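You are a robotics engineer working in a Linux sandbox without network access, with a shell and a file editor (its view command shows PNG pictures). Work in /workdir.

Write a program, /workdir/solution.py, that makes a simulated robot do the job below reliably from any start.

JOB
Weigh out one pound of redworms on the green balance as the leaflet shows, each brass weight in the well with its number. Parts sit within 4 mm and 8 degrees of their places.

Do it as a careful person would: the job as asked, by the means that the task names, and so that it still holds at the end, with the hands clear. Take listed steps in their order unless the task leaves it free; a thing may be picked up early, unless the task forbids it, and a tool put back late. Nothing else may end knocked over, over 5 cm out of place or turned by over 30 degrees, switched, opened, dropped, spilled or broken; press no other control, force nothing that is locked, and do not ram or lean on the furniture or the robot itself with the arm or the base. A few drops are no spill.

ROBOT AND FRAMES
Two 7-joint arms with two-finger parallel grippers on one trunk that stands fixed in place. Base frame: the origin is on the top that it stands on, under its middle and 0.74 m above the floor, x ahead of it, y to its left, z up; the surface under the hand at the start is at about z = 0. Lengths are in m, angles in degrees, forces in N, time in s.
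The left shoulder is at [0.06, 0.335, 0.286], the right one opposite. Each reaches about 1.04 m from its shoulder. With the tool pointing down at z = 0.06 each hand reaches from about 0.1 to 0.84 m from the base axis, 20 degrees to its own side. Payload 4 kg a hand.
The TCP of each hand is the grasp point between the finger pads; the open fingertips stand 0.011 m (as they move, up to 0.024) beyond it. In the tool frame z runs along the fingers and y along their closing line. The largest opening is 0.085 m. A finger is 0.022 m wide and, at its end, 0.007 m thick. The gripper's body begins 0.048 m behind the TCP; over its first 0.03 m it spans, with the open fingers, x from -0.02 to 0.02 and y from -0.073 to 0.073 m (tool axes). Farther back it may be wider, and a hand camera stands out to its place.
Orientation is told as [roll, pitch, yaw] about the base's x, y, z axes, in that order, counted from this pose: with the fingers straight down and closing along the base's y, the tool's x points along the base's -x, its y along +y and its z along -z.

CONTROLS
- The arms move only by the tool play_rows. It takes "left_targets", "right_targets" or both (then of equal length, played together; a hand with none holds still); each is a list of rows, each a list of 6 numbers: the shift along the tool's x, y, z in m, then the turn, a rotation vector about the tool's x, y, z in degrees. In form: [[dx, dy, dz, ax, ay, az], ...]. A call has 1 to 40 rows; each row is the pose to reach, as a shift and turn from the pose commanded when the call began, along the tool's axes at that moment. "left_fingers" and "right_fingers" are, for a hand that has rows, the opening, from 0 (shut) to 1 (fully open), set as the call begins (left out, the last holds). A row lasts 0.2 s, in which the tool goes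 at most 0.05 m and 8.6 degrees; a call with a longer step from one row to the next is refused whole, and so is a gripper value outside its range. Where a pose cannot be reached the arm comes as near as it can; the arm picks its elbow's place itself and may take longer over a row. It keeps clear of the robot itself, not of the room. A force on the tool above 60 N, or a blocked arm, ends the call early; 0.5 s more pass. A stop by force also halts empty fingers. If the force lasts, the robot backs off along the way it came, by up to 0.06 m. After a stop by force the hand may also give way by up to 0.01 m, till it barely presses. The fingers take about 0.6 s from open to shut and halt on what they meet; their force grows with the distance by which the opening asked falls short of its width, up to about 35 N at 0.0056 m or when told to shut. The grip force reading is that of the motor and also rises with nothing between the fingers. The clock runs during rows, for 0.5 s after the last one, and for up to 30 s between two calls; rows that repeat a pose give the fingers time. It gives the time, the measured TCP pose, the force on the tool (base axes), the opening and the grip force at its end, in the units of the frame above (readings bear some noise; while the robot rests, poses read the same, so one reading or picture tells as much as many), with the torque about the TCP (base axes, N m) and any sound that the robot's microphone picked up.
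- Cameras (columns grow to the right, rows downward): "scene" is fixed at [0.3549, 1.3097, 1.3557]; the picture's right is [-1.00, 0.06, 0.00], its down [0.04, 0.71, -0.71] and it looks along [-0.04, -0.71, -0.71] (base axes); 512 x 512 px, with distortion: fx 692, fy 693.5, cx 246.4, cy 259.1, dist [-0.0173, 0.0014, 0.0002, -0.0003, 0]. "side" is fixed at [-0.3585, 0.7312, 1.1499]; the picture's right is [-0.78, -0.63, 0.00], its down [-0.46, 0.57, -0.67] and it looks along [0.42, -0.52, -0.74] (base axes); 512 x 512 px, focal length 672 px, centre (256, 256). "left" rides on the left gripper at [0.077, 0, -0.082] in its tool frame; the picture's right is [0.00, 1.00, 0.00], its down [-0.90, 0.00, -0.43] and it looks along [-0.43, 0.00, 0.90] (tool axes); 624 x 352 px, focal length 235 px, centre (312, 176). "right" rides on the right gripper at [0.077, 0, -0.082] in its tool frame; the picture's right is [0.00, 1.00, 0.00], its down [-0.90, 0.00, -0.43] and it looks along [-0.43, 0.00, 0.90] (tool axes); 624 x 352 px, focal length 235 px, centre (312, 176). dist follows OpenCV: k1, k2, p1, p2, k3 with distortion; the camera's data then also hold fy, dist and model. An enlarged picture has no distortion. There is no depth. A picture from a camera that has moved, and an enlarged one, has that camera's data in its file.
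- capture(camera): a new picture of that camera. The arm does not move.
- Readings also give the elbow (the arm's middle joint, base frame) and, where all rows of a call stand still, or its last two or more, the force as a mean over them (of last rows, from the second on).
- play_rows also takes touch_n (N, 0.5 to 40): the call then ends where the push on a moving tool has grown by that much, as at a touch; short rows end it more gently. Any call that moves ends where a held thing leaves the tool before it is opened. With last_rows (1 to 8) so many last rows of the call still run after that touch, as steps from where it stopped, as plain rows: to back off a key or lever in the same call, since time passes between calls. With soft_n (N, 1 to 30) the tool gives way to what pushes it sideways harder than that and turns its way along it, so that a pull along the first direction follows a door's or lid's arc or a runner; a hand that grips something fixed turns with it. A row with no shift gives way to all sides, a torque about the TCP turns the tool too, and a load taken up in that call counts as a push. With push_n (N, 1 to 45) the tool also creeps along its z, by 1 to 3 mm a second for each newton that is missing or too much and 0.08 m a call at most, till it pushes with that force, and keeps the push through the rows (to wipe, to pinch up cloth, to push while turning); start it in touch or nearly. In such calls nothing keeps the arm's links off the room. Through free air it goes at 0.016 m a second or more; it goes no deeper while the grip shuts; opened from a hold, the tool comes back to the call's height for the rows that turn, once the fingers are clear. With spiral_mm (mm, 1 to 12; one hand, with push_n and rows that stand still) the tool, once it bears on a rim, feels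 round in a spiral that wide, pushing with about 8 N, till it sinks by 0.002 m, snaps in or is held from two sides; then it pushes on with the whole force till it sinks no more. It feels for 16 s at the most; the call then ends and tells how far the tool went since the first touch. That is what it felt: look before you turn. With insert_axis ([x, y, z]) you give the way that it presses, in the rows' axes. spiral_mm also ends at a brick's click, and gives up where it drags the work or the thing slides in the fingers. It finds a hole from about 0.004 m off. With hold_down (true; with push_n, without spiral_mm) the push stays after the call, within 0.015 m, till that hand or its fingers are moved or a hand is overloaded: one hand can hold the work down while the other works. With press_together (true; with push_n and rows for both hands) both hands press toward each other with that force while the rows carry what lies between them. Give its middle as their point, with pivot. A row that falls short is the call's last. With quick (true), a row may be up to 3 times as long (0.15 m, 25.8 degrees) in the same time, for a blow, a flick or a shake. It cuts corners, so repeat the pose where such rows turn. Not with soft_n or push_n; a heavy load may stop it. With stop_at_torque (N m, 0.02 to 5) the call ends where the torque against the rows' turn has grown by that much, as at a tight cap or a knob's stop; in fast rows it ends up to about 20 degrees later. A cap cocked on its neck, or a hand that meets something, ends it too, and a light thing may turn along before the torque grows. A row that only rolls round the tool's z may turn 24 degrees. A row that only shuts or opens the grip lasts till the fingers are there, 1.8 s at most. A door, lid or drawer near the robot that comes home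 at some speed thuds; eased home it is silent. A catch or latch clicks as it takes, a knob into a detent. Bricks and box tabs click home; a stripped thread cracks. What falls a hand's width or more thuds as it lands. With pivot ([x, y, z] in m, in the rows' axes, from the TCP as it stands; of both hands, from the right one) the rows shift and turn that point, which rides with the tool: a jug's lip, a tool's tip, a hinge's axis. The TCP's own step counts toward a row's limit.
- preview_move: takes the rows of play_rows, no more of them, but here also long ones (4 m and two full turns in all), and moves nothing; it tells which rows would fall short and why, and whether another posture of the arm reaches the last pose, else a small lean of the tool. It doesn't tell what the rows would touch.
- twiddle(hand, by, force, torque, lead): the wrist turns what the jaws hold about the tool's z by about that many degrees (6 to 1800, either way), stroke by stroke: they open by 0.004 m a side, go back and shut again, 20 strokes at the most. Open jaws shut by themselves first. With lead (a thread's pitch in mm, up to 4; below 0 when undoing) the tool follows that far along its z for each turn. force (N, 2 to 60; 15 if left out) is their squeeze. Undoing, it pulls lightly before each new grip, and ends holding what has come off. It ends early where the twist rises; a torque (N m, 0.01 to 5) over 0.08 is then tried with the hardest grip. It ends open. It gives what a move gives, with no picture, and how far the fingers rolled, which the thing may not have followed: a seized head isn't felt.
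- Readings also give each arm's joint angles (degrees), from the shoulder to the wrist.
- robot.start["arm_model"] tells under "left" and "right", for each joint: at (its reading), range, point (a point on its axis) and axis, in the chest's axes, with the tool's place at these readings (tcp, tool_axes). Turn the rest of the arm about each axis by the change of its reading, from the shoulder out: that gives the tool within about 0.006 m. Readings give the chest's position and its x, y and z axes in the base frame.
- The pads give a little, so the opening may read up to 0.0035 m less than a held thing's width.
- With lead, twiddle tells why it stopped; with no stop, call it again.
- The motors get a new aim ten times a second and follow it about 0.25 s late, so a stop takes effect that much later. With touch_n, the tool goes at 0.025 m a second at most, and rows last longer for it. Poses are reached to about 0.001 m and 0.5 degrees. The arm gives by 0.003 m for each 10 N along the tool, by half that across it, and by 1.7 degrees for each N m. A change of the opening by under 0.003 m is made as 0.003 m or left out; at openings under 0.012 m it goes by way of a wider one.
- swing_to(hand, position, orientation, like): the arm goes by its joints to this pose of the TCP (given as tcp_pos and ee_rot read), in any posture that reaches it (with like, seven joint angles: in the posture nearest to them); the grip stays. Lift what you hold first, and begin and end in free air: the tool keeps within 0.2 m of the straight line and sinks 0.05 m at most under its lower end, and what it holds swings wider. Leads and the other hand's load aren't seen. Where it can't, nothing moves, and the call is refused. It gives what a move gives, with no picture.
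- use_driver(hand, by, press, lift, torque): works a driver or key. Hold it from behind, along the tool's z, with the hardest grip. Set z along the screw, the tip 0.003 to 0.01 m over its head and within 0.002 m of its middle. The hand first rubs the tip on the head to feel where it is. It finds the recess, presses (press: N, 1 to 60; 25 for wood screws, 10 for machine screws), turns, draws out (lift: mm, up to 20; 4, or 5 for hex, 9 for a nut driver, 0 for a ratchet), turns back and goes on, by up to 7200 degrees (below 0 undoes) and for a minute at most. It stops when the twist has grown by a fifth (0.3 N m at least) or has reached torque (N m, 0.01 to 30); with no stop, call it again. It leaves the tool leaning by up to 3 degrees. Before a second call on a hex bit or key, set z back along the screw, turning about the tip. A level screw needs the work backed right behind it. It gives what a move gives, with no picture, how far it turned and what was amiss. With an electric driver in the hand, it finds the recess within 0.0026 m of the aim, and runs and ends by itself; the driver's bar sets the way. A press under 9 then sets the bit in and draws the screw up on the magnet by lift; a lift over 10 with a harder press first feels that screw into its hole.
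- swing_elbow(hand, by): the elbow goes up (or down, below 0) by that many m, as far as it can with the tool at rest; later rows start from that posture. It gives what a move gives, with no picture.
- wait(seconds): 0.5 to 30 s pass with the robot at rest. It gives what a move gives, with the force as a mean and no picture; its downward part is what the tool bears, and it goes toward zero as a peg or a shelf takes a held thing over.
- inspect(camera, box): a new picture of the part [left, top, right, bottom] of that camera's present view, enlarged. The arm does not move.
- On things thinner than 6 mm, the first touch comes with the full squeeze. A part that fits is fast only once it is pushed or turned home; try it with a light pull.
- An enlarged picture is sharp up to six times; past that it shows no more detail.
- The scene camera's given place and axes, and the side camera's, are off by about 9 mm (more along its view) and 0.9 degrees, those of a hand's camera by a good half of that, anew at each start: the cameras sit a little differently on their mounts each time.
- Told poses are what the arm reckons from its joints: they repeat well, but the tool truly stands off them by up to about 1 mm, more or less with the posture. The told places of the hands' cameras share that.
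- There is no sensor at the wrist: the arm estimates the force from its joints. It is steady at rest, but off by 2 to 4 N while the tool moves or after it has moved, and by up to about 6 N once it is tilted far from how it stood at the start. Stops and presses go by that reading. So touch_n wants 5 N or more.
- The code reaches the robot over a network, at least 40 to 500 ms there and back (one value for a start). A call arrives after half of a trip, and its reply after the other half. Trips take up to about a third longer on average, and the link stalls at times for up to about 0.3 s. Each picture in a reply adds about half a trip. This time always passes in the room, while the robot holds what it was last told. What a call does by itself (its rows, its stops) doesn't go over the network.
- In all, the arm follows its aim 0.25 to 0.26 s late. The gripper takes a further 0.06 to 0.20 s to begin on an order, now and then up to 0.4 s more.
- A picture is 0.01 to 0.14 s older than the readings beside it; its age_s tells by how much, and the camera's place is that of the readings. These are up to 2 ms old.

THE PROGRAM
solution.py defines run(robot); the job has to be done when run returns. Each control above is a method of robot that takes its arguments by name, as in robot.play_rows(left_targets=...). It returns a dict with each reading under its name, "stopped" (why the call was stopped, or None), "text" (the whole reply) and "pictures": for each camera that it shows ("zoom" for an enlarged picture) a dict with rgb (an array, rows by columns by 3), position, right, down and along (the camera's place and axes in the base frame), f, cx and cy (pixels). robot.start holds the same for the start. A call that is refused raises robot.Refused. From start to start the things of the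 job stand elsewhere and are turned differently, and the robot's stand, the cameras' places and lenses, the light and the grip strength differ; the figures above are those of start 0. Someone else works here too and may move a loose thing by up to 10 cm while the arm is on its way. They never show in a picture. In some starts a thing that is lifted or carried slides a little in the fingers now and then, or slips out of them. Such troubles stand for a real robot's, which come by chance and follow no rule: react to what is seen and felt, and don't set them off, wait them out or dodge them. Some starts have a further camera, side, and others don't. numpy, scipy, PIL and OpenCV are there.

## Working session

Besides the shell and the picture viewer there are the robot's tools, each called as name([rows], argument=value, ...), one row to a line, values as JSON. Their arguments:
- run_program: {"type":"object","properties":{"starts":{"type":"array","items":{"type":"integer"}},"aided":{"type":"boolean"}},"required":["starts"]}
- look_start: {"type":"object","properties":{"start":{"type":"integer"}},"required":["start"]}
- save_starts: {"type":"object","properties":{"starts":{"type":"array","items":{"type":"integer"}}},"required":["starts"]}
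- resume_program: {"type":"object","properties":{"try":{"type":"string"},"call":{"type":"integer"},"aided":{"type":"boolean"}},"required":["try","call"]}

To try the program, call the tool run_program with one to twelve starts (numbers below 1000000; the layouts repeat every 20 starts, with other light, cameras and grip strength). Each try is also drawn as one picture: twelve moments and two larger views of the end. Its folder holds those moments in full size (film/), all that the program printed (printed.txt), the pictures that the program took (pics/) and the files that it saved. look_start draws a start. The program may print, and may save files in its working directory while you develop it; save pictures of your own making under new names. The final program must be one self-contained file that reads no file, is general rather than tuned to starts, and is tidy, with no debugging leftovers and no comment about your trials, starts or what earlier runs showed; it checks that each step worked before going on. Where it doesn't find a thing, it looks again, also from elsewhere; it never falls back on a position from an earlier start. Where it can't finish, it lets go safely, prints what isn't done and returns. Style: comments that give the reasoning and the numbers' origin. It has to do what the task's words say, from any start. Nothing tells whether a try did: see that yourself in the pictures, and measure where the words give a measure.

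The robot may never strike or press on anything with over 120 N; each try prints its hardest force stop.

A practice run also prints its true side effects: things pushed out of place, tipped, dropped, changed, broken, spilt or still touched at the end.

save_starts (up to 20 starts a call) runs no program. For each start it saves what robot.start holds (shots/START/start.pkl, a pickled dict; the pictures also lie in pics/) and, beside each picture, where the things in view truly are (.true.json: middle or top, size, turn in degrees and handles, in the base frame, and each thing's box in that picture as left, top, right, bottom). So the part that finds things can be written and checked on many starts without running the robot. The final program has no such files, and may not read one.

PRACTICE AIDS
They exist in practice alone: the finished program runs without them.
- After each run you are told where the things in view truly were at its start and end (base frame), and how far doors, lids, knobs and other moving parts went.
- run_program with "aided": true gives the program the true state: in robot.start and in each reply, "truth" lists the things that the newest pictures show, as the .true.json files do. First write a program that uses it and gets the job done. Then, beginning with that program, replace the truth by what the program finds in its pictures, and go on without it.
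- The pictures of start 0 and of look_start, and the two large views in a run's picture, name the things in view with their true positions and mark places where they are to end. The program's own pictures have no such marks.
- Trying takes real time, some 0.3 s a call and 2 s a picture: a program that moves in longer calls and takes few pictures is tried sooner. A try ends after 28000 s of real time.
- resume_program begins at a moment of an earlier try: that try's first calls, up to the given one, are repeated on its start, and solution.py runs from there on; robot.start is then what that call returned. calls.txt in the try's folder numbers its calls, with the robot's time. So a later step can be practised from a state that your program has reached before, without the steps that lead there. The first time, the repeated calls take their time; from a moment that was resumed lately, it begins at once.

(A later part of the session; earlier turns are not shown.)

```bash
cd /workdir && cat src/60_fit.py src/65_search.py
```

```text
# ----------------------------------------------------------------------------
# Fitting a shape's edges to pictures
# ----------------------------------------------------------------------------
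# A shape that is truly there shows 0.65 to 0.95 of its edges as a rule; chance matches give up to 0.5.
# A faint match will do for a thing that is expected, but not to prove that one is there.
FAINT, FOUND, CLEAR = 0.5, 0.58, 0.65


def doubt(across, up, lean, turn, frame=np.eye(4)):
    """How far a pose may be off: the matrix that takes six unit errors to a twist in the thing's frame.

    across, up: metres along x and y, and along z. lean, turn: degrees about these. across and lean
    may be pairs. The axes are those of frame, which is told in the thing's.
    """
    spans = np.r_[np.broadcast_to(across, 2), up, np.radians(np.r_[np.broadcast_to(lean, 2), turn])] + 1e-5
    r = frame[:3, :3]
    return np.block([[r, np.cross(np.eye(3), frame[:3, 3]) @ r], [0 * r, r]]) * spans


def visible_edges(thing, view, blockers):
    """The thing's edge points that the view can show, in the thing's frame."""
    eye = carry(inv(thing.pose), view.eye)
    edges = thing.shape.edges(eye)
    points = carry(thing.pose, edges[:, :3])
    keep = view.inside(view.project(points), 4) & ~hidden(thing.shape.solids, eye, edges[:, :3], 0.0003)
    keep[keep] = ~hidden(view.fingers + blockers, view.eye, points[keep], -0.001)
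    return edges[keep]


def project_edges(view, pose, edges):
    """Each edge point's pixel place, and the direction across the edge there, toward the thing's axis."""
    uv = view.project(carry(pose, edges[:, :3]))
    along = unit(view.project(carry(pose, edges[:, :3] + 1e-4 * edges[:, 3:])) - uv)
    across, inward = along[:, ::-1] * [1, -1], view.project(carry(pose, edges[:, :3] * Z)) - uv
    return uv, across * np.where((across * inward).sum(1, keepdims=True) < 0, -1, 1)


def nearest_edges(view, thing, edges, reach):
    """Searches across each edge point for a step in colour, within about reach pixels.

    Returns the direction across, the step's offset in pixels and how sure it is, from 0 to 1.
    A change of hue counts more than one of brightness, which may be a shadow's.
    """
    uv, across = project_edges(view, thing.pose, edges)
    # Worms are 2 mm thick; a mean over twice that along the edge blurs them and keeps the cup.
    stride = max(1, round(0.0009 * view.scale(thing.middle))) if thing.shape.clear else 1
    n = int(2.5 * reach) + 2 + stride
    steps = np.arange(-n, n + 1)
    places = uv[:, None] + steps[:, None] * across[:, None]
    along = stride * across[:, None, ::-1] * [-1, 1]
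    profile = sample(view.rgb, np.clip([places + k * along for k in (-3, -1, 1, 3)], 0, view.size - 1)).mean(0)
    change, middle = (profile[:, 2:] - profile[:, :-2]) / 2, profile[:, 1:-1] + 10
    bright = (change * unit(middle)).sum(2)
    slope = np.sqrt(bright ** 2 + 6 * np.maximum((change ** 2).sum(2) - bright ** 2, 0))
    a, b, c = slope[:, :-2], slope[:, 1:-1], slope[:, 2:]
    offset = steps[2:-2] + np.clip(0.5 * (a - c) / np.minimum(a - 2 * b + c, -1e-6), -0.5, 0.5)
    contrast = b / (middle[:, 1:-1].mean(2) + 20)
    sure = ((b >= a) & (b > c)) * contrast ** 2 / (contrast ** 2 + 0.05 ** 2)
    if thing.shape.clear:
        # The outline of a clear wall is fainter than the worms behind it, and not red.
        # Its near rim is where the milky wall ends and the bare, redder worms begin.
        redness = np.log(middle[..., 0] / middle[..., 1]) - view.camera.cast[0]
        outline = ramp(-redness[:, :-2], -0.55, -0.35) * ramp(-redness[:, 2:], -0.75, -0.5)
        rise = cv2.filter2D(redness, -1, np.sign(np.arange(-stride - 1, stride + 2))[None] / (stride + 1),
                            borderType=cv2.BORDER_REPLICATE)
        near_rim = thing.shape.near_rim(carry(inv(thing.pose), view.eye), edges[:, :3])
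        sure = sure * np.where(near_rim[:, None], 1.3 * ramp(rise[:, 1:-1], 0.06, 0.25), outline)
    best = (sure * np.exp(-0.5 * (offset / reach) ** 2)).argmax(1)
    rows = np.arange(len(uv))
    return across, offset[rows, best], sure[rows, best]


def fit(sights, doubts, reach, blockers=lambda thing: [], calibrate=False):
    """Moves things until their edges lie on those in the pictures (robust Gauss-Newton).

    sights: pairs of a thing and a view of it. doubts: a doubt() for each thing. reach: how far off
    the edges may be at first, in metres. Each view's pose may give a little, and with calibrate
    the cameras' mounts do too. Returns the share of the visible edges that were found.
    """
    views = list(dict.fromkeys(view for _, view in sights))
    cameras = list(dict.fromkeys(view.camera for view in views)) if calibrate else []
    # With one view, its own error is left in the thing's pose, as a hand that moves on from there needs it.
    loose = views if len(views) > 1 else []
    for view in views:
        view.error = np.eye(4)
    owners = [*doubts, *loose, *cameras]
    slot = {owner: np.arange(6 * i, 6 * i + 6) for i, owner in enumerate(owners)}
    to_units = block_diag(*(np.linalg.inv(doubts[o] if o in doubts else np.diag(o.DOUBT)) for o in owners))
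    stiffness = to_units.T @ to_units
    first = {thing: thing.pose for thing in doubts}
    for stage, share in enumerate((1, 1, 0.7, 0.5, 0.35, 0.25, 0.15, 0.1, 0, 0)):
        if stage in (0, 7):
            edges = [visible_edges(thing, view, blockers(thing)) for thing, view in sights]
        moved = np.concatenate([twist(inv(first[o]) @ o.pose if o in doubts else o.error) for o in owners])
        matrix, pull, found = stiffness.copy(), -stiffness @ moved, []
        for (thing, view), points in zip(sights, edges):
            if len(points) < 6:
                continue
            scale = view.scale(thing.middle)
            # In the end edges are held to 0.25 mm, the shapes' own accuracy, or to a pixel.
            close = max(1.0, 0.00025 * scale)
            width = max(close, share * reach * scale)
            across, offset, sure = nearest_edges(view, thing, points, width)
            found += list(ramp(sure, 0.1, 0.5) * np.exp(-0.5 * (offset / close) ** 2))
            # How each offset changes with a twist of the thing, and with one of the camera.
            local = inv(view.pose) @ thing.pose
            seen = carry(local, points[:, :3])
            rate = np.c_[across, -(across * seen[:, :2]).sum(1) / seen[:, 2]] * view.f / seen[:, 2:]
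            own = rate @ local[:3, :3]
            blocks = [(thing, np.c_[own, np.cross(points[:, :3], own)])]
            blocks += [(o, -np.c_[rate, np.cross(seen, rate)]) for o in (view, view.camera) if o in slot]
            index = np.concatenate([slot[o] for o, _ in blocks])
            jac = np.concatenate([block for _, block in blocks], 1)
            # Neighbouring points share their errors, so a sight counts as 60 points at the most.
            weight = sure / (1 + (offset / width) ** 2) ** 2 / (0.4 * width) ** 2 * min(1, 60 / len(points))
            matrix[np.ix_(index, index)] += jac.T @ (jac * weight[:, None])
            pull[index] += jac.T @ (weight * offset)
        step = np.linalg.solve(matrix, pull)
        for owner in owners:
            change = rigid(*step[slot[owner]].reshape(2, 3))
            if owner in doubts:
                owner.pose = owner.pose @ change
            else:
                owner.error = owner.error @ change
    return sum(found) / max(len(found), 20)  # a handful of points proves nothing


def best_fit(guesses, views, doubts, reach, blockers):
    """Fits each guess and returns the best: (share of its edges found, thing)."""
    shares = [fit([(guess, view) for view in views], {guess: doubts}, reach, lambda _: blockers) for guess in guesses]
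    return max(shares), guesses[int(np.argmax(shares))]


def refined(thing, views, doubts, blockers):
    """The best fit about the thing's pose: (share of its edges found, thing).

    Reflections and edges that run side by side can hold a fit in a wrong place, so it is begun
    from several poses; one that ends far from the expected pose must fit that much better.
    """
    def attempt(pose, errors, slack, reach):
        start = Thing(thing.shape, pose @ rigid(*(doubts @ errors).reshape(2, 3)))
        share, fitted = best_fit([start], views, slack * doubts, reach, blockers)
        surprise = np.linalg.solve(doubts, twist(inv(thing.pose) @ fitted.pose))
        return share - 0.04 * np.log1p(surprise @ surprise / 2), share, fitted

    tries = [attempt(thing.pose, np.zeros(6), *how) for how in ((0.2, 0.001), (1, 0.003))]
    if max(share for _, share, _ in tries) < thing.shape.sure:
        leans = [(0, 0, 0, r * np.cos(a + r), r * np.sin(a + r), 0) for r in (1.2, 2.4) for a in np.arange(6) * np.pi / 3]
        shifts = [(x, y, 0, 0, 0, 0) for x, y in product((-1.5, 0, 1.5), repeat=2)] + [(0, 0, z, 0, 0, 0) for z in (-1.5, 1.5)]
        tries += [attempt(thing.pose, errors, 1, 0.003) for errors in leans * (not thing.shape.level) + shifts]
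    best = max(tries, key=itemgetter(0))
    nudges = np.random.default_rng(0).normal(0, 0.4, (3, 6))
    return max([best] + [attempt(best[2].pose, errors, 0.7, 0.0015) for errors in nudges], key=itemgetter(0))[1:]


# ----------------------------------------------------------------------------
# Searching pictures for things whose pose is not known
# ----------------------------------------------------------------------------
def search_face(shape, views, frame, xs, ys, turns, known=()):
    """Slides and turns a shape's face in its own plane to where the pictures show its edges.

    frame: the shape's pose at no shift. xs, ys: the spans of shift. Returns (score, pose).
    The pictures are laid on that plane, where edges that truly lie in it coincide. An edge's
    direction is kept as a complex number with the angle doubled, so its sign does not matter.
    """
    cell = 0.002
    edges = shape.creases
    points, along = carry(inv(shape.face), edges[:, :3]), edges[:, 3:] @ shape.face[:3, :3]
    flat = np.abs(points[:, 2]) < 0.001
    points, along = points[flat, :2] @ [1, 1j], along[flat, :2] @ [1, 1j]
    n = int(np.abs(points).max() / cell) + 2
    gx, gy = (np.arange(round(a / cell) - n, round(b / cell) + n + 1) * cell for a, b in (xs, ys))
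    plane = frame @ shape.face
    grid = carry(plane, np.dstack([*np.meshgrid(gx, gy), np.zeros((len(gy), len(gx)))]))
    field, tint, count = np.zeros(grid.shape[:2], complex), 0.0, np.full(grid.shape[:2], 0.5)
    for view in views:
        uv = view.project(grid)
        free = cv2.erode(sample(view.free(known, False), uv), np.ones((5, 5)))
        if not free.any():
            continue
        flat_rgb = np.log(sample(cv2.GaussianBlur(view.rgb, (0, 0), max(0.5, view.f / 1000)), uv) + 15)
        slope = cv2.Sobel(flat_rgb, -1, 0, 1) - 1j * cv2.Sobel(flat_rgb, -1, 1, 0)
        doubled = (slope ** 2).mean(2)
        field = field + free * doubled / (np.abs(doubled) + 0.3 ** 2)
        tint, count = tint + free * sample(view.colour(shape.tint), uv), count + free
    field = cv2.GaussianBlur(np.dstack([field.real / count, field.imag / count, tint / count]), (0, 0), 1.3)
    best = (-1, frame)
    for turn in turns:
        turning = np.exp(1j * np.radians(turn))
        ij = np.round(np.c_[(points * turning).real, (points * turning).imag] / cell).astype(np.int32) + n
        doubled = (along * turning) ** 2 / len(points)
        kernel = np.zeros((2 * n + 1, 2 * n + 1, 3))
        cv2.fillConvexPoly(kernel, cv2.convexHull(ij), (0, 0, 1))
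        kernel *= 0.15 / kernel.sum()  # the colour inside only tips the scale
        np.add.at(kernel, (ij[:, 1], ij[:, 0]), np.c_[doubled.real, doubled.imag, 0 * doubled.real])
        score = cv2.matchTemplate(field.astype(np.float32), kernel.astype(np.float32), cv2.TM_CCORR)
        i, j = np.unravel_index(score.argmax(), score.shape)
        if score[i, j] > best[0]:
            best = (float(score[i, j]), plane @ rigid((gx[j + n], gy[i + n], 0)) @ spin(Z, turn) @ inv(shape.face))
    return best


def likeliest_spot(colour, views, known, allowed):
    """Where the pictures agree most on a patch of that colour: (score, point).

    allowed(points) tells where to consider. The heights cover the bench and the balance.
    """
    cell, radius = 0.004, {"brass": 0.011, "red": 0.024}[colour]
    xy = np.dstack(np.meshgrid(np.arange(-0.06, 0.74, cell), np.arange(-0.8, 0.9, cell)))
    best = (0.0, None)
    for level, z in enumerate(radius * 1.7 + np.array([0, 0.02, 0.05, 0.09])):
        grid = np.dstack([xy, np.full(xy.shape[:2], z)])
        hits, count = 0.0, 0.8
        for view in views:
            uv, free = view.project(grid), view.free(known)
            hits, count = hits + sample(view.colour(colour) * free, uv), count + sample(free, uv)
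        score = cv2.GaussianBlur(hits / count, (0, 0), 0.6 * radius / cell) * (1 - 0.1 * level)
        peaks = (score == cv2.dilate(score, np.ones((5, 5)))) & (score > best[0]) & (score > 0.02)
        points, score = grid[peaks], score[peaks] * allowed(grid[peaks])
        if len(points) and score.max() > best[0]:
            best = (float(score.max()), points[score.argmax()])
    return best


def attitudes():
    """Turns that point a thing's axis every way, about 22 degrees apart."""
    return [spin(Z, a) @ spin(Y, t) for t in (0, 20, 45, 70, 95, 120, 150, 180)
            for a in np.linspace(0, 360, int(18 * np.sin(np.radians(t))) + 1, endpoint=False)]


def search_round(shapes, views, middle, known, span):
    """Poses within span of middle whose outlines cover most of the colour, the best first.

    Returns (gain, thing) pairs; the gain is the area of colour covered less that of what is not.
    """
    cell = max(shape.radius for shape in shapes) / 20
    steps = np.arange(-span, span + cell, 1.5 * cell)
    middles = middle + np.stack(np.meshgrid(steps, steps, steps), -1).reshape(-1, 3)
    n, frames = 26, []
    for view in views:
        zoom = 1 / (cell * view.scale(middle))
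        size = tuple(np.round(view.size * zoom).astype(int))
        colour = view.colour(shapes[0].colour)
        # A glint is white whatever it lies on, so it counts neither way.
        free = view.free(known) * np.maximum(colour, ramp(-view.rgb.min(2), -235, -215))
        colour, free = (cv2.resize(a, size, interpolation=cv2.INTER_AREA) for a in (colour * free, free))
        # Each outline is slid over the picture by way of the spectra.
        padded = [cv2.getOptimalDFTSize(side + 2 * n) for side in colour.shape]
        spectra = np.fft.rfft2([colour, free], padded)
        frames.append((view, zoom, spectra, padded, (view.project(middles) + 0.5) * zoom - 0.5 + n))
    found = []
    for shape, turn in product(shapes, attitudes()):
        pose = rigid(middle) @ turn @ rigid(-shape.middle)
        gain = 0.0
        for view, zoom, spectra, padded, places in frames:
            def drawn(parts):
                kernel = np.zeros((2 * n + 1, 2 * n + 1), np.float32)
                for points in parts:
                    uv = (view.project(carry(pose, points.reshape(-1, 3))) - view.project(middle)) * zoom + n
                    cv2.fillConvexPoly(kernel, cv2.convexHull(np.round(8 * uv).astype(np.int32)), 1, shift=3)
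                return cv2.blur(kernel, (3, 3)) ** 2  # takes back the half pixel that drawing adds
            reward = drawn(shape.coloured)
            cost = 0.5 * reward
            if shape.clear:
                # A cup's wall mirrors the bench when seen aslant; its top is all red, its foot grey.
                foot, top = (drawn([disc]) for disc in shape.coloured[0])
                slant = angle(view.eye - middle, pose[:3, 2])
                top, foot = top * (slant < 75), foot * (slant > 105)
                reward, cost = reward + top - 1.5 * foot, 0.25 * (reward - foot) + 0.8 * top
            kernels = np.array([reward, -cost], np.float32)[:, ::-1, ::-1]
            gains = np.fft.irfft2((spectra * np.fft.rfft2(kernels, padded)).sum(0), padded)
            gain = gain + sample(gains, places) * cell ** 2 / len(views)
        # Nothing sinks into the bench.
        gain[middles[:, 2] - middle[2] + carry(pose, shape.shell)[:, 2].min() < -0.004] = -1
        found.append((float(gain.max()), Thing(shape, rigid(middles[gain.argmax()] - middle) @ pose)))
    return sorted(found, key=itemgetter(0), reverse=True)


def identify_round(shapes, views, middle, known, span):
    """The weight or cup near middle, fitted: (share of its edges found, thing)."""
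    ranked = [thing for _, thing in search_round(shapes, views, middle, known, span)]
    # Outlines alone tell little of which end is the top, so the best is also tried the other way round.
    best = ranked[0]
    guesses = ranked[:6] + [Thing(best.shape, best.pose @ turned_about(np.eye(4), best.shape.middle, spin(X, 180)))]
    blockers = [solid for thing in known for solid in thing.solids]
    _, best = best_fit(guesses, views, doubt(0.005, 0.005, 15, 0), 0.003, blockers)
    return refined(best, views, doubt(0.003, 0.003, 7, 0, rigid(best.shape.middle)), blockers)


def identify_flat(thing, views, blockers):
    """A tray or the balance, fitted from a rough pose: (share of its edges found, thing).

    Its outline leaves open which way round it stands, how a tray leans and how the beam tips.
    """
    shape, pose = thing.shape, thing.pose
    if isinstance(shape, Balance):
        doubts = doubt(0.006, 0.001, 0, 3)
        guesses = [Thing(s, pose @ spin(Z, turn)) for s in (BALANCE, *TIPPED) for turn in (0, 180)]
    else:
        doubts = doubt(0.006, 0.006, 5, 3)
        leans = [np.eye(4)] + [spin(Z, a) @ spin(Y, 9) @ spin(Z, -a) for a in range(0, 360, 60)]
        guesses = [Thing(shape, pose @ shape.face @ lean @ inv(shape.face)) for lean in leans]
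        pose = best_fit(guesses, views, doubts, 0.006, blockers)[1].pose
        guesses = [Thing(shape, pose @ spin(Z, turn)) for turn in range(0, 360, 90 * len(shape.turns))]
    return refined(best_fit(guesses, views, doubts, 0.004, blockers)[1], views, doubts / 2, blockers)


def calibrate(things, views, reach):
    """Fits the cameras' mounts, along with flat things that are seen from many sides."""
    def blockers(thing):
        return [solid for other in things if other is not thing and other.shape is not BOARD for solid in other.solids]

    doubts = {t: doubt(0.01, 0.004, 4, 4) if isinstance(t.shape, Tray) else doubt(0.01, 0, 0, 4) for t in things}
    sights = [(thing, view) for thing in things for view in views if view.inside(view.project(thing.shell)).any()]
    return fit(sights, doubts, reach, blockers, calibrate=True)
```

```bash
cd /workdir && cat src/70_scene.py src/75_plan.py
```

```text
# ----------------------------------------------------------------------------
# What is on the bench
# ----------------------------------------------------------------------------
# Where a shape belongs: on which other, and where in that one's frame.
Place = namedtuple("Place", "shape carrier x y")
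# The leaflet's steps 2 to 5; in step 1 the balance only stands there.
STEPS = [[Place(PLATE, BALANCE, -Balance.ARM, 0)],
         [Place(HOLDER, BALANCE, Balance.ARM, 0)],
         [Place(shape, PLATE, x, y) for shape, (x, y, _) in zip((EIGHT, FOUR, TWO, TWO), PLATE.wells)],
         [Place(CUP, HOLDER, x, y) for x, y, _ in HOLDER.wells]]
PLACES = [place for step in STEPS for place in step]
WANTED = {BALANCE: 1, HOLDER: 1, PLATE: 1, CUP: 4, EIGHT: 1, FOUR: 1, TWO: 2}


class Scene:
    """The things that have been found, and the looking that keeps them up to date."""

    def __init__(self, robot):
        chains = {hand: Chain(robot.start, hand) for hand in HANDS}
        self.room = Room([chain.shoulder for chain in chains.values()])
        self.arms = left, right = [Arm(robot, hand, chains[hand], self.room) for hand in HANDS]
        left.other, right.other = right, left
        self.things, self.floor = self.room.things, []
        # The wall is beyond the right arm as it stands. The balls are 3 cm stouter than the elbow itself.
        centres, radii = right.body(right.q[None], right.balls())
        self.room.assume_bounds((centres[0, :, 1] - radii).min() - 0.02)

    # -- what is known --------------------------------------------------------
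    def all(self, shape):
        return [thing for thing in self.things if thing.shape.name == shape.name]

    def missing(self):
        return [shape for shape, count in WANTED.items() if len(self.all(shape)) < count]

    def seat(self, place):
        """The pose in which a thing sits in its place. The pans stay level however the beam tips."""
        carrier, = self.all(place.carrier)
        seat = carrier.pose @ carrier.shape.seat(place.x, place.y)
        return seat @ aligned(Z, seat[2, :3])

    def sits(self, thing, place):
        """Within the job's 4 mm and 8 degrees. A pan may have moved up or down since it was seen."""
        if thing.shape is not place.shape or not self.all(place.carrier):
            return False
        off = inv(self.seat(place)) @ thing.pose
        turn = min(abs((heading(off) - t + 180) % 360 - 180) for t in thing.shape.turns)
        if thing.shape.round:
            return np.hypot(*off[:2, 3]) < 0.0035 and abs(off[2, 3]) < 0.0035 and tilt(off) < 5
        # On the pan's rim a tray would stand 8 mm high, or lean by 4 degrees.
        return np.hypot(*off[:2, 3]) < 0.0035 and thing.pose[2, 3] < Balance.RIM - 0.003 and tilt(off) < 2 and turn < 4

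    def occupant(self, place):
        return next((thing for thing in self.things if self.sits(thing, place)), None)

    def loose(self, shape):
        return [thing for thing in self.all(shape) if not any(self.sits(thing, place) for place in PLACES)]

    def riders(self, carrier):
        """What sits on the carrier, and on that."""
        first = [thing for thing in self.things for place in PLACES
                 if place.carrier.name == carrier.shape.name and self.sits(thing, place)]
        return first + [rider for thing in first for rider in self.riders(thing)]

    def forget(self, thing):
        if thing in self.things:
            for gone in [thing] + self.riders(thing):
                self.things.remove(gone)

    def settle(self, thing):
        """A thing within a few millimetres of the bench or a board rests on it."""
        if thing.shape.round and tilt(thing.pose) < 3:
            thing.pose = thing.pose @ aligned(Z, thing.pose[2, :3])
        under = [solid for board in self.all(BOARD) for solid in board.solids]
        gap = min([thing.shell[:, 2].min()] + [distance(solid, thing.shell).min() for solid in under])
        if abs(gap) < 0.004:
            thing.pose = rigid(-gap * Z) @ thing.pose

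    # -- taking pictures ------------------------------------------------------
    def nearest_arms(self, thing):
        return sorted(self.arms, key=lambda arm: np.linalg.norm(arm.chain.shoulder - thing.middle))

    def survey(self, turn):
        views = []
        for arm in self.arms:
            arm.other.park()
            for pose in survey_poses(np.sign(arm.chain.shoulder[1]), turn):
                if arm.visit([pose]):
                    views.append(arm.look())
        return views

    def close_views(self, thing, slants, spare, earlier=(), arms=None, farther=0.0):
        """Enlarged pictures of a thing from different sides, one for each slant, as far as they can be had."""
        views = []
        for arm in arms or self.nearest_arms(thing):
            for slant in slants[len(views):]:
                arm.other.park()
                for q in viewpoints(arm, thing, slant, [view.pose for view in [*earlier, *views]], farther):
                    with suppress(NoWay):
                        arm.go(q)
                        views.append(arm.look(thing, spare))
                        break
        return views

    def refit(self, thing, views, doubts):
        """Brings a thing's pose up to date. Returns the share of its edges found; 0 if it is not there."""
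        blockers, riders = self.room.blockers([thing]), self.riders(thing)
        shapes = (BALANCE, *TIPPED) if isinstance(thing.shape, Balance) else [thing.shape]
        share, best = max((refined(Thing(shape, thing.pose), views, doubts, blockers) for shape in shapes), key=itemgetter(0))
        if share >= FAINT:
            for rider in riders:
                rider.pose = best.pose @ inv(thing.pose) @ rider.pose
            thing.shape, thing.pose = best.shape, best.pose
        return share if share >= FAINT else 0

    # -- finding things -------------------------------------------------------
    def first_look(self):
        """Finds the room's bounds and the things in it, and learns how the cameras sit."""
        views = []
        for turn in range(3):
            views += self.survey(turn)
            for arm in self.arms:
                arm.camera.balance_white([view for view in views if view.camera is arm.camera])
            # The leaflet stands at the back of the bench and faces the robot.
            score, pose = max((search_face(LEAFLET, views, rigid(x * X), (0, 0), (-0.3, 0.4), [0])
                               for x in np.arange(0.54, 0.8, 0.012)), key=itemgetter(0))
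            leaflet = Thing(LEAFLET, pose)
            self.things[:] = [leaflet]
            balance = self.rough(BALANCE, views) if score > 0.14 else None
            if balance:
                break
        else:
            raise Setback("the leaflet and the balance were not found")
        self.room.learn_bounds(leaflet)
        self.floor = [Thing(FLOOR, leaflet.pose)]
        self.things.append(balance)
        for _ in range(2):
            score, pose = search_face(BOARD, views, np.eye(4), (0.2, 0.55), self.room.span, range(-30, 31, 2), self.things)
            if score > 0.17:
                self.things.append(Thing(BOARD, pose))
        calibrate(self.things[1:], views, 0.012)
        self.room.travel = 0.078
        close = [view for arm in self.arms[::-1] for view in self.close_views(balance, (35, 35, 15), 0.015, arms=[arm])]
        calibrate(self.things[1:], views + close, 0.005)
        self.things.remove(balance)
        self.accept(*identify_flat(balance, close, []))
        for shape in (HOLDER, PLATE):
            close += self.find_flat(shape, views)
        calibrate(self.things[1:], views + close, 0.003)
        for thing in self.all(HOLDER) + self.all(PLATE):
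            self.settle(thing)
        self.find_missing(views)

    def accept(self, share, thing):
        if share >= FOUND:
            self.settle(thing)
            self.things.append(thing)
        return share >= FOUND

    def rough(self, shape, views):
        """Where the pictures suggest that the balance or a tray is, if anywhere."""
        if shape is BALANCE:
            # A tray hides its pan, but then it tells where the balance is.
            under = [Thing(BALANCE, rigid(tray.pose[:3, 3] * [1, 1, 0]) @ spin(Z, heading(tray.pose) + turn) @ rigid(-x * X))
                     for tray in self.all(PLATE) + self.all(HOLDER) if tray.pose[2, 3] > 0.06
                     for x, turn in product((-Balance.ARM, Balance.ARM), range(0, 360, 90))]
            if under:
                return best_fit(under, views, doubt(0.004, 0.001, 0, 2), 0.004, self.room.blockers())[1]
            heights, turns, xs = [0], range(0, 360, 4), (0.1, 0.6)
        else:  # on a board or the bench, or already in a pan
            heights, turns, xs = [0.007, Balance.FLOOR], range(0, 90, 5), (0.03, 0.68)
        known = [thing for thing in self.things if thing.shape is LEAFLET or isinstance(thing.shape, Tray)]
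        score, pose = max((search_face(shape, views, rigid(z * Z), xs, self.room.span, turns,
                                       known + (self.all(BALANCE) if z < 0.05 else [])) for z in heights),
                          key=itemgetter(0))
        return Thing(shape, pose) if score > 0.18 else None

    def find_flat(self, shape, views):
        """Looks closely at the likeliest place of the balance or a tray. Returns the pictures that show it."""
        guess = self.rough(shape, views)
        close = self.close_views(guess, (35, 30), 0.025) if guess else []
        if not close or not self.accept(*identify_flat(guess, close, self.room.blockers())):
            return []
        for place in PLACES:  # things that stand close together in a tray are best found by their places
            if place.carrier is shape is not BALANCE and place.shape in self.missing():
                rider = Thing(place.shape, self.seat(place))
                if self.refit(rider, close, doubt(0.001, 0.001, 1, 0)) >= CLEAR:
                    self.things.append(rider)
        return close

    def find_round(self, colour, views):
        """Looks closely at patches of the colour that nothing known explains, until no such thing is missing."""
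        shapes, barren = [shape for shape in WANTED if shape.colour == colour], []

        def allowed(points):
            good = (np.abs(points[:, 1] - np.mean(self.room.span)) < 0.7) & (points[:, 0] < self.room.x_max)
            for point in barren:
                good &= np.linalg.norm(points[:, :2] - point[:2], axis=1) > 0.025
            return good

        for _ in range(8):
            if not set(shapes) & set(self.missing()):
                return
            known = self.things + self.floor
            score, point = likeliest_spot(colour, views, known, allowed)
            if score < 0.12:
                return
            # The patch gives the thing's middle to about 2 cm. A doubtful fit earns one more picture.
            guess, close = Thing(shapes[0], rigid(point - shapes[0].middle)), []
            share, span = 0, 0.01 + 0.45 * guess.shape.radius
            for slants in ((35, 35), (25,)):
                close += self.close_views(guess, slants, span + 0.008, close) if share < CLEAR else []
                if share < CLEAR and len(close) > 1:
                    share, thing = identify_round(shapes, close, point, known, span)
            if share >= FOUND and len(self.all(thing.shape)) == WANTED[thing.shape]:
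                for moved in self.loose(thing.shape):  # one too many: an earlier one must have been moved
                    self.forget(moved)
            if share < FOUND or not self.accept(share, thing):
                barren.append(point)

    def find_missing(self, views):
        for shape in (HOLDER, PLATE, BALANCE):
            if shape in self.missing():
                self.find_flat(shape, views)
        for colour in ("red", "brass"):
            self.find_round(colour, views)

    def search(self, last_seen):
        """Looks for what is missing: round where it was last seen, then all over the bench, from two sets of poses."""
        for thing in last_seen:
            if self.missing():
                below = Thing(thing.shape, rigid(thing.middle * [1, 1, 0]))
                self.find_missing(self.close_views(below, (30, 30, 15), 1.0, farther=0.08))
        for turn in range(2):
            if self.missing():
                self.find_missing(self.survey(turn))


# ----------------------------------------------------------------------------
# Choosing how to take a thing and how to set it down
# ----------------------------------------------------------------------------
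BACK = 0.07    # the hand comes and goes this far along its own z
RISE = 0.015   # a thing first goes straight up by this much: past a well's rim or a board's edge
HOVER = 0.08   # and comes straight down from this high: above the cups that are already there
TIGHT = 0.001  # the least clearance that is planned with
STEEPEST = 76  # degrees from the vertical; beyond that the wrist comes down on the bench
SPARE = (0.014, 0.007)  # how much wider than the thing the fingers open: at ease, or in a tight spot

# pose: the tool's, in the thing's frame. width: that of the thing between the pads.
Hold = namedtuple("Hold", "cost pose width")
# goal: the thing's pose when set down. q: the posture above it. final: that is its place, not a stop on the way.
Stow = namedtuple("Stow", "cost goal q final")
Plan = namedtuple("Plan", "cost arm thing place hold opening q stow")


def crowding(gap):
    """A cost for little clearance. From 8 mm on there is none."""
    return np.where(gap < TIGHT, np.inf, 2 * (1 - np.minimum(gap, 0.008) / 0.008) ** 2)


def lean_of(poses):
    """Degrees by which the fingers point away from straight down."""
    return np.degrees(np.arccos(np.clip(-poses[..., 2, 2], -1, 1)))


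def pinches(shape, low, high, width, lean):
    """Pad positions on one round stretch at one lean: (cost, reach past the axis, depth below the top, pose).

    The pads touch the stretch along a line; the longer that is, the less the thing can swivel.
    """
    tip, axis = fingertip(width), np.linspace(low, high, 60)[:, None] * Z
    # The axis crosses the pad's middle line at this height on the thing, this far behind the tips.
    for height, behind in product(np.arange(low - 0.006, high, 0.0015),
                                  np.r_[-3:7, 8, 11, 15, 20] / 1000 if lean else (0,)):
        pose = rigid(height * Z) @ spin(Y, lean) @ FINGERS_DOWN @ rigid((behind - tip) * Z)
        x, _, z = carry(inv(pose), axis).T
        length = (high - low) * np.mean((abs(x) < PAD_HALF - 0.0015) & (z < tip - 0.002) & (z > tip - 0.034))
        corners = carry(pose, [(-PAD_HALF, 0, tip), (PAD_HALF, 0, tip)])
        past, deep = (-np.sign(lean) * corners[:, 0]).max(), shape.shell[:, 2].max() - corners[:, 2].min()
        cost = 1.5 * max(0, 1 - length / min(high - low, 0.024)) + 0.25 * (lean / 45) ** 2 + 10 * deep
        if length >= 0.004:
            # While the tips stay well short of the thing's far side, their reach is no matter.
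            yield cost, max(past, width / 2 - 0.006), deep, pose


@lru_cache(maxsize=None)
def holds(shape):
    """Ways to pinch a shape across its axis, up to a spin about that axis."""
    found = []
    for (low, high, width), lean in product(shape.grips, range(-135, 136, 15) if shape.round else range(-30, 31, 15)):
        balls, kept = hand_balls(round(width + 0.006, 3)), []
        for cost, past, deep, pose in sorted(pinches(shape, low, high, width, lean), key=lambda row: row[0]):
            # A worse hold is worth having only if it takes up clearly less room than the better ones.
            if any(c <= cost and p < past + 0.0009 and d < deep + 0.003 for c, p, d in kept):
                continue
            # The fingers must pass the rest of the thing, if possible even when they go 2 or 4 mm too deep.
            centres = spread(np.array([shifted(pose, back) for back in (-0.004, -0.002, 0, 0.01, 0.02, 0.04)]), balls)
            gaps = np.min([distance(solid, centres) - balls[:, 3] for solid in shape.solids], (0, 2))
            if gaps[2:].min() > 0.0015:
                cost += 0.4 * np.sum(gaps[:2] <= 0.0015)
                if not any(c <= cost and p < past + 0.0009 and d < deep + 0.003 for c, p, d in kept):
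                    kept.append((cost, past, deep))
                    found.append(Hold(cost, pose, width))
    return found


def stances(arm, poses, sweeps, away, skip):
    """For each tool pose, a cost and the posture from which the arm comes to it.

    sweeps: (opening, back, up) for each stage at which the hand must be clear. away: (back, up)
    of the poses that the arm must reach as well; the posture is that of the first of them.
    """
    gap, costs, postures = np.full(len(poses), AMPLE), np.full(len(poses), np.inf), np.zeros((len(poses), 7))
    for width, back, up in sweeps:
        live = np.flatnonzero(gap >= TIGHT)
        if len(live):
            gap[live] = np.minimum(gap[live], arm.hand_gap(shifted(poses[live], back, up), hand_balls(round(width, 3)), skip))
    live = np.flatnonzero(gap >= TIGHT)
    q, index = arm.chain.solve(poses[live]) if len(live) else (None, live)
    if len(index):
        index = live[index]
        cost = crowding(gap[index]) + 0.5 * (lean_of(poses[index]) / 45) ** 2
        room = np.full(len(q), AMPLE)
        for back, up in [(0, 0), *away[::-1]]:
            ready, reached = arm.chain.follow(q, shifted(poses[index], back, up))
            cost[~reached | (arm.chain.slack(ready) < 2)] = np.inf
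            room = np.minimum(room, arm.arm_gap(ready, hand_balls(0.04)))
        # The links, and the hand where a swing leaves it, want more room than the fingers do.
        room = np.minimum(room, arm.hand_gap(shifted(poses[index], back, up), hand_balls(0.04), skip))
        cost += crowding((room - 0.005) / 2) + 0.5 * (arm.effort(q) + arm.effort(ready, q))
        for i in np.argsort(-cost):
            costs[index[i]], postures[index[i]] = cost[i], ready[i]
    return costs, postures


def load_gap(room, thing, poses, skip):
    """The clearance of a thing at each of the poses from all but the things to skip and the bench."""
    points = spread(poses, np.c_[thing.shape.shell])
    return room.gap(points, np.zeros(points.shape[1]), [thing, *skip], floor=-1)


def free_spots(scene, arm, thing):
    """Flat, open places within the arm's easy reach, on a board or on the bare bench."""
    points = np.array([(x, y, 0) for x in np.arange(0.2, 0.56, 0.02) for y in np.arange(*scene.room.span, 0.02)])
    reach = np.linalg.norm((points - arm.chain.shoulder)[:, :2], axis=1)
    good = (reach > 0.27) & (reach < 0.6)
    for board in scene.all(BOARD):
        outside = (np.abs(carry(inv(board.pose), points)[:, :2]) - Board.HALF).max(1)
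        good &= np.abs(outside) > thing.shape.radius + 0.01
        points[outside < 0, 2] = Board.THICK
    shells = [other.shell for other in scene.things if other is not thing and other.shape is not BOARD]
    clear = np.min([np.linalg.norm(points[:, None, :2] - shell[:, :2], axis=2).min(1) for shell in shells], 0)
    walls = np.minimum(np.abs(points[:, 1:2] - scene.room.span).min(1), scene.room.x_max - points[:, 0])
    merit = (np.minimum(clear - thing.shape.radius, 0.08) + 0.3 * np.minimum(walls, 0.3) - 0.3 * np.abs(reach - 0.42)
             - 0.03 * np.linalg.norm(points - thing.middle, axis=1))
    merit[~good | (clear < thing.shape.radius + 0.015)] = -np.inf
    spots = []
    while len(spots) < 3 and np.isfinite(merit.max()):
        spots.append(points[merit.argmax()])
        merit[np.linalg.norm(points - spots[-1], axis=1) < 0.08] = -np.inf
    return spots


def destinations(scene, arm, thing, place):
    """(costs, poses, final): the thing's place; else upright at a free spot; else there as it lies."""
    found = []
    if place:
        seat = scene.seat(place)
        way = np.array([shifted(seat, 0, up) for up in np.linspace(0.01, HOVER, 5)])
        if load_gap(scene.room, thing, way, scene.all(place.carrier)).min() > 0:
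            found.append((np.zeros(1), np.array([seat @ spin(Z, turn) for turn in thing.shape.turns]), True))
    stops = np.array([rigid(spot) @ spin(Z, turn) for spot in free_spots(scene, arm, thing) for turn in range(0, 360, 30)])
    if len(stops):
        found.append((np.full(1, 1.6), stops, False))
    if len(stops) and tilt(thing.pose) > 45:
        lying = rigid(-thing.middle) @ thing.pose
        lying = rigid(-carry(lying, thing.shape.shell)[:, 2].min() * Z) @ lying
        # It must then lie so that the hand can come at it from its top end, 55 degrees off the vertical.
        top = np.degrees(np.arctan2(lying[1, 2], lying[0, 2]))
        again = stops @ rigid(0.03 * Z) @ spin(Z, top) @ spin(Y, 55) @ FINGERS_DOWN
        costs, _ = stances(arm, again, [(FULL_OPENING, BACK, 0), (0.05, 0, 0)], [(BACK, 0)], [thing])
        found.append((5 + np.minimum(costs, 4), stops @ lying, False))
    return found


def best_stow(arm, thing, hold, ends, worst=np.inf):
    """The best way to set down a thing that is held like this, if one costs less than worst."""
    best = None
    sweeps = [(hold.width, 0, up) for up in (0, 0.012, 0.025, 0.045, HOVER)]
    sweeps += [(hold.width + SPARE[1], back, 0) for back in (0, 0.02, 0.04, BACK)]
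    for extra, goals, final in ends:
        if extra.min() < worst and lean_of(goals @ hold.pose).min() < STEEPEST:
            costs, postures = stances(arm, goals @ hold.pose, sweeps, [(0, HOVER), (BACK, 0)], [thing])
            # A leaning hand sees and feels less well; a close fit is better made after a new grip.
            costs += extra + final * (lean_of(hold.pose) / 45) ** 2
            i = costs.argmin()
            if costs[i] < worst:
                worst, best = costs[i], Stow(costs[i], goals[i], postures[i], final)
    return best


def plan_move(scene, arm, thing, place):
    """The best way for this arm to bring the thing to its place or nearer to that, or None."""
    if thing.shape.round and tilt(thing.pose) > 3:  # so that one of the spins closes the fingers level
        thing.pose = thing.pose @ spin(Z, np.degrees(np.arctan2(thing.pose[2, 1], thing.pose[2, 0])))
    table, spins = holds(thing.shape), np.array([spin(Z, turn) for turn in range(0, 360, 15)])
    poses = np.array([thing.pose @ spins @ hold.pose for hold in table])
    ends, best = destinations(scene, arm, thing, place), None
    touching = min(0.001, load_gap(scene.room, thing, thing.pose[None], scene.all(BOARD))[0]) - 0.001
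    least = np.array([hold.cost for hold in table]) + 0.5 * (lean_of(poses).min(1) / 45) ** 2
    for row in np.argsort(least):
        hold, worst = table[row], best.cost if best else np.inf
        if least[row] + 0.7 > worst:  # what the postures cost at the very least, as a rule
            break
        grasps = poses[row][lean_of(poses[row]) < STEEPEST]
        if not len(grasps):
            continue
        lifted = np.min([load_gap(scene.room, thing, shifted(grasps, back, RISE) @ np.linalg.inv(grasps) @ thing.pose,
                                  scene.all(BOARD)) for back in (0, 0.02, 0.04, BACK)], 0)
        grasps, stows = grasps[lifted >= touching], {}
        for extra, spare in zip((0, 0.8), SPARE):
            sweeps = [(hold.width, 0, 0), *((hold.width + spare, back, 0) for back in (0, 0.01, 0.022, 0.04)),
                      (FULL_OPENING, BACK, 0), (hold.width, 0, RISE), (hold.width, 0.035, RISE)]
            costs, postures = stances(arm, grasps, sweeps, [(BACK, 0), (BACK, RISE)], [thing])
            costs += hold.cost + extra
            # A round thing may be set down with any spin, so how it was taken up does not matter to that.
            for i in np.argsort(costs)[:1 if thing.shape.round else None]:
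                if costs[i] >= worst:
                    break
                taken = hold._replace(pose=inv(thing.pose) @ grasps[i])
                stow = best_stow(arm, thing, taken, ends, worst - costs[i])
                if stow:
                    worst = costs[i] + stow.cost
                    best = Plan(worst, arm, thing, place, taken, hold.width + spare, postures[i], stow)
            if len(grasps) == 0 or costs.min() < hold.cost + 1.3:
                break
    return best


def choose(scene, places):
    """The plan to carry out next. Wells nearest the dial go first, while there is room round them."""
    dial = carry(scene.all(BALANCE)[0].pose, 0.012 * Y)
    places = sorted((place for place in places if scene.all(place.carrier)),
                    key=lambda place: np.linalg.norm((scene.seat(place)[:3, 3] - dial)[:2]))
    jobs = [(thing, place) for shape in dict.fromkeys(place.shape for place in places)
            for place in [next(place for place in places if place.shape is shape)] for thing in scene.loose(shape)]
    # What lies on the balance is in the way, so it goes first; what stands near an arm's foot goes last.
    jobs.sort(key=lambda job: -min(np.linalg.norm((job[0].middle - arm.chain.shoulder)[:2]) for arm in scene.arms)
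              - (job[0].middle[2] > 0.08))
    best = None
    for rank in (0, 1):
        for thing, place in jobs:
            arm = scene.nearest_arms(thing)[rank]
            arm.other.park()
            plan = plan_move(scene, arm, thing, place)
            if plan and (not best or plan.cost + 1.5 * rank < best.cost):
                best = plan._replace(cost=plan.cost + 1.5 * rank)
            if best and best.cost < 3:
                return best
        if best and best.cost < 8:
            return best
    return best
```

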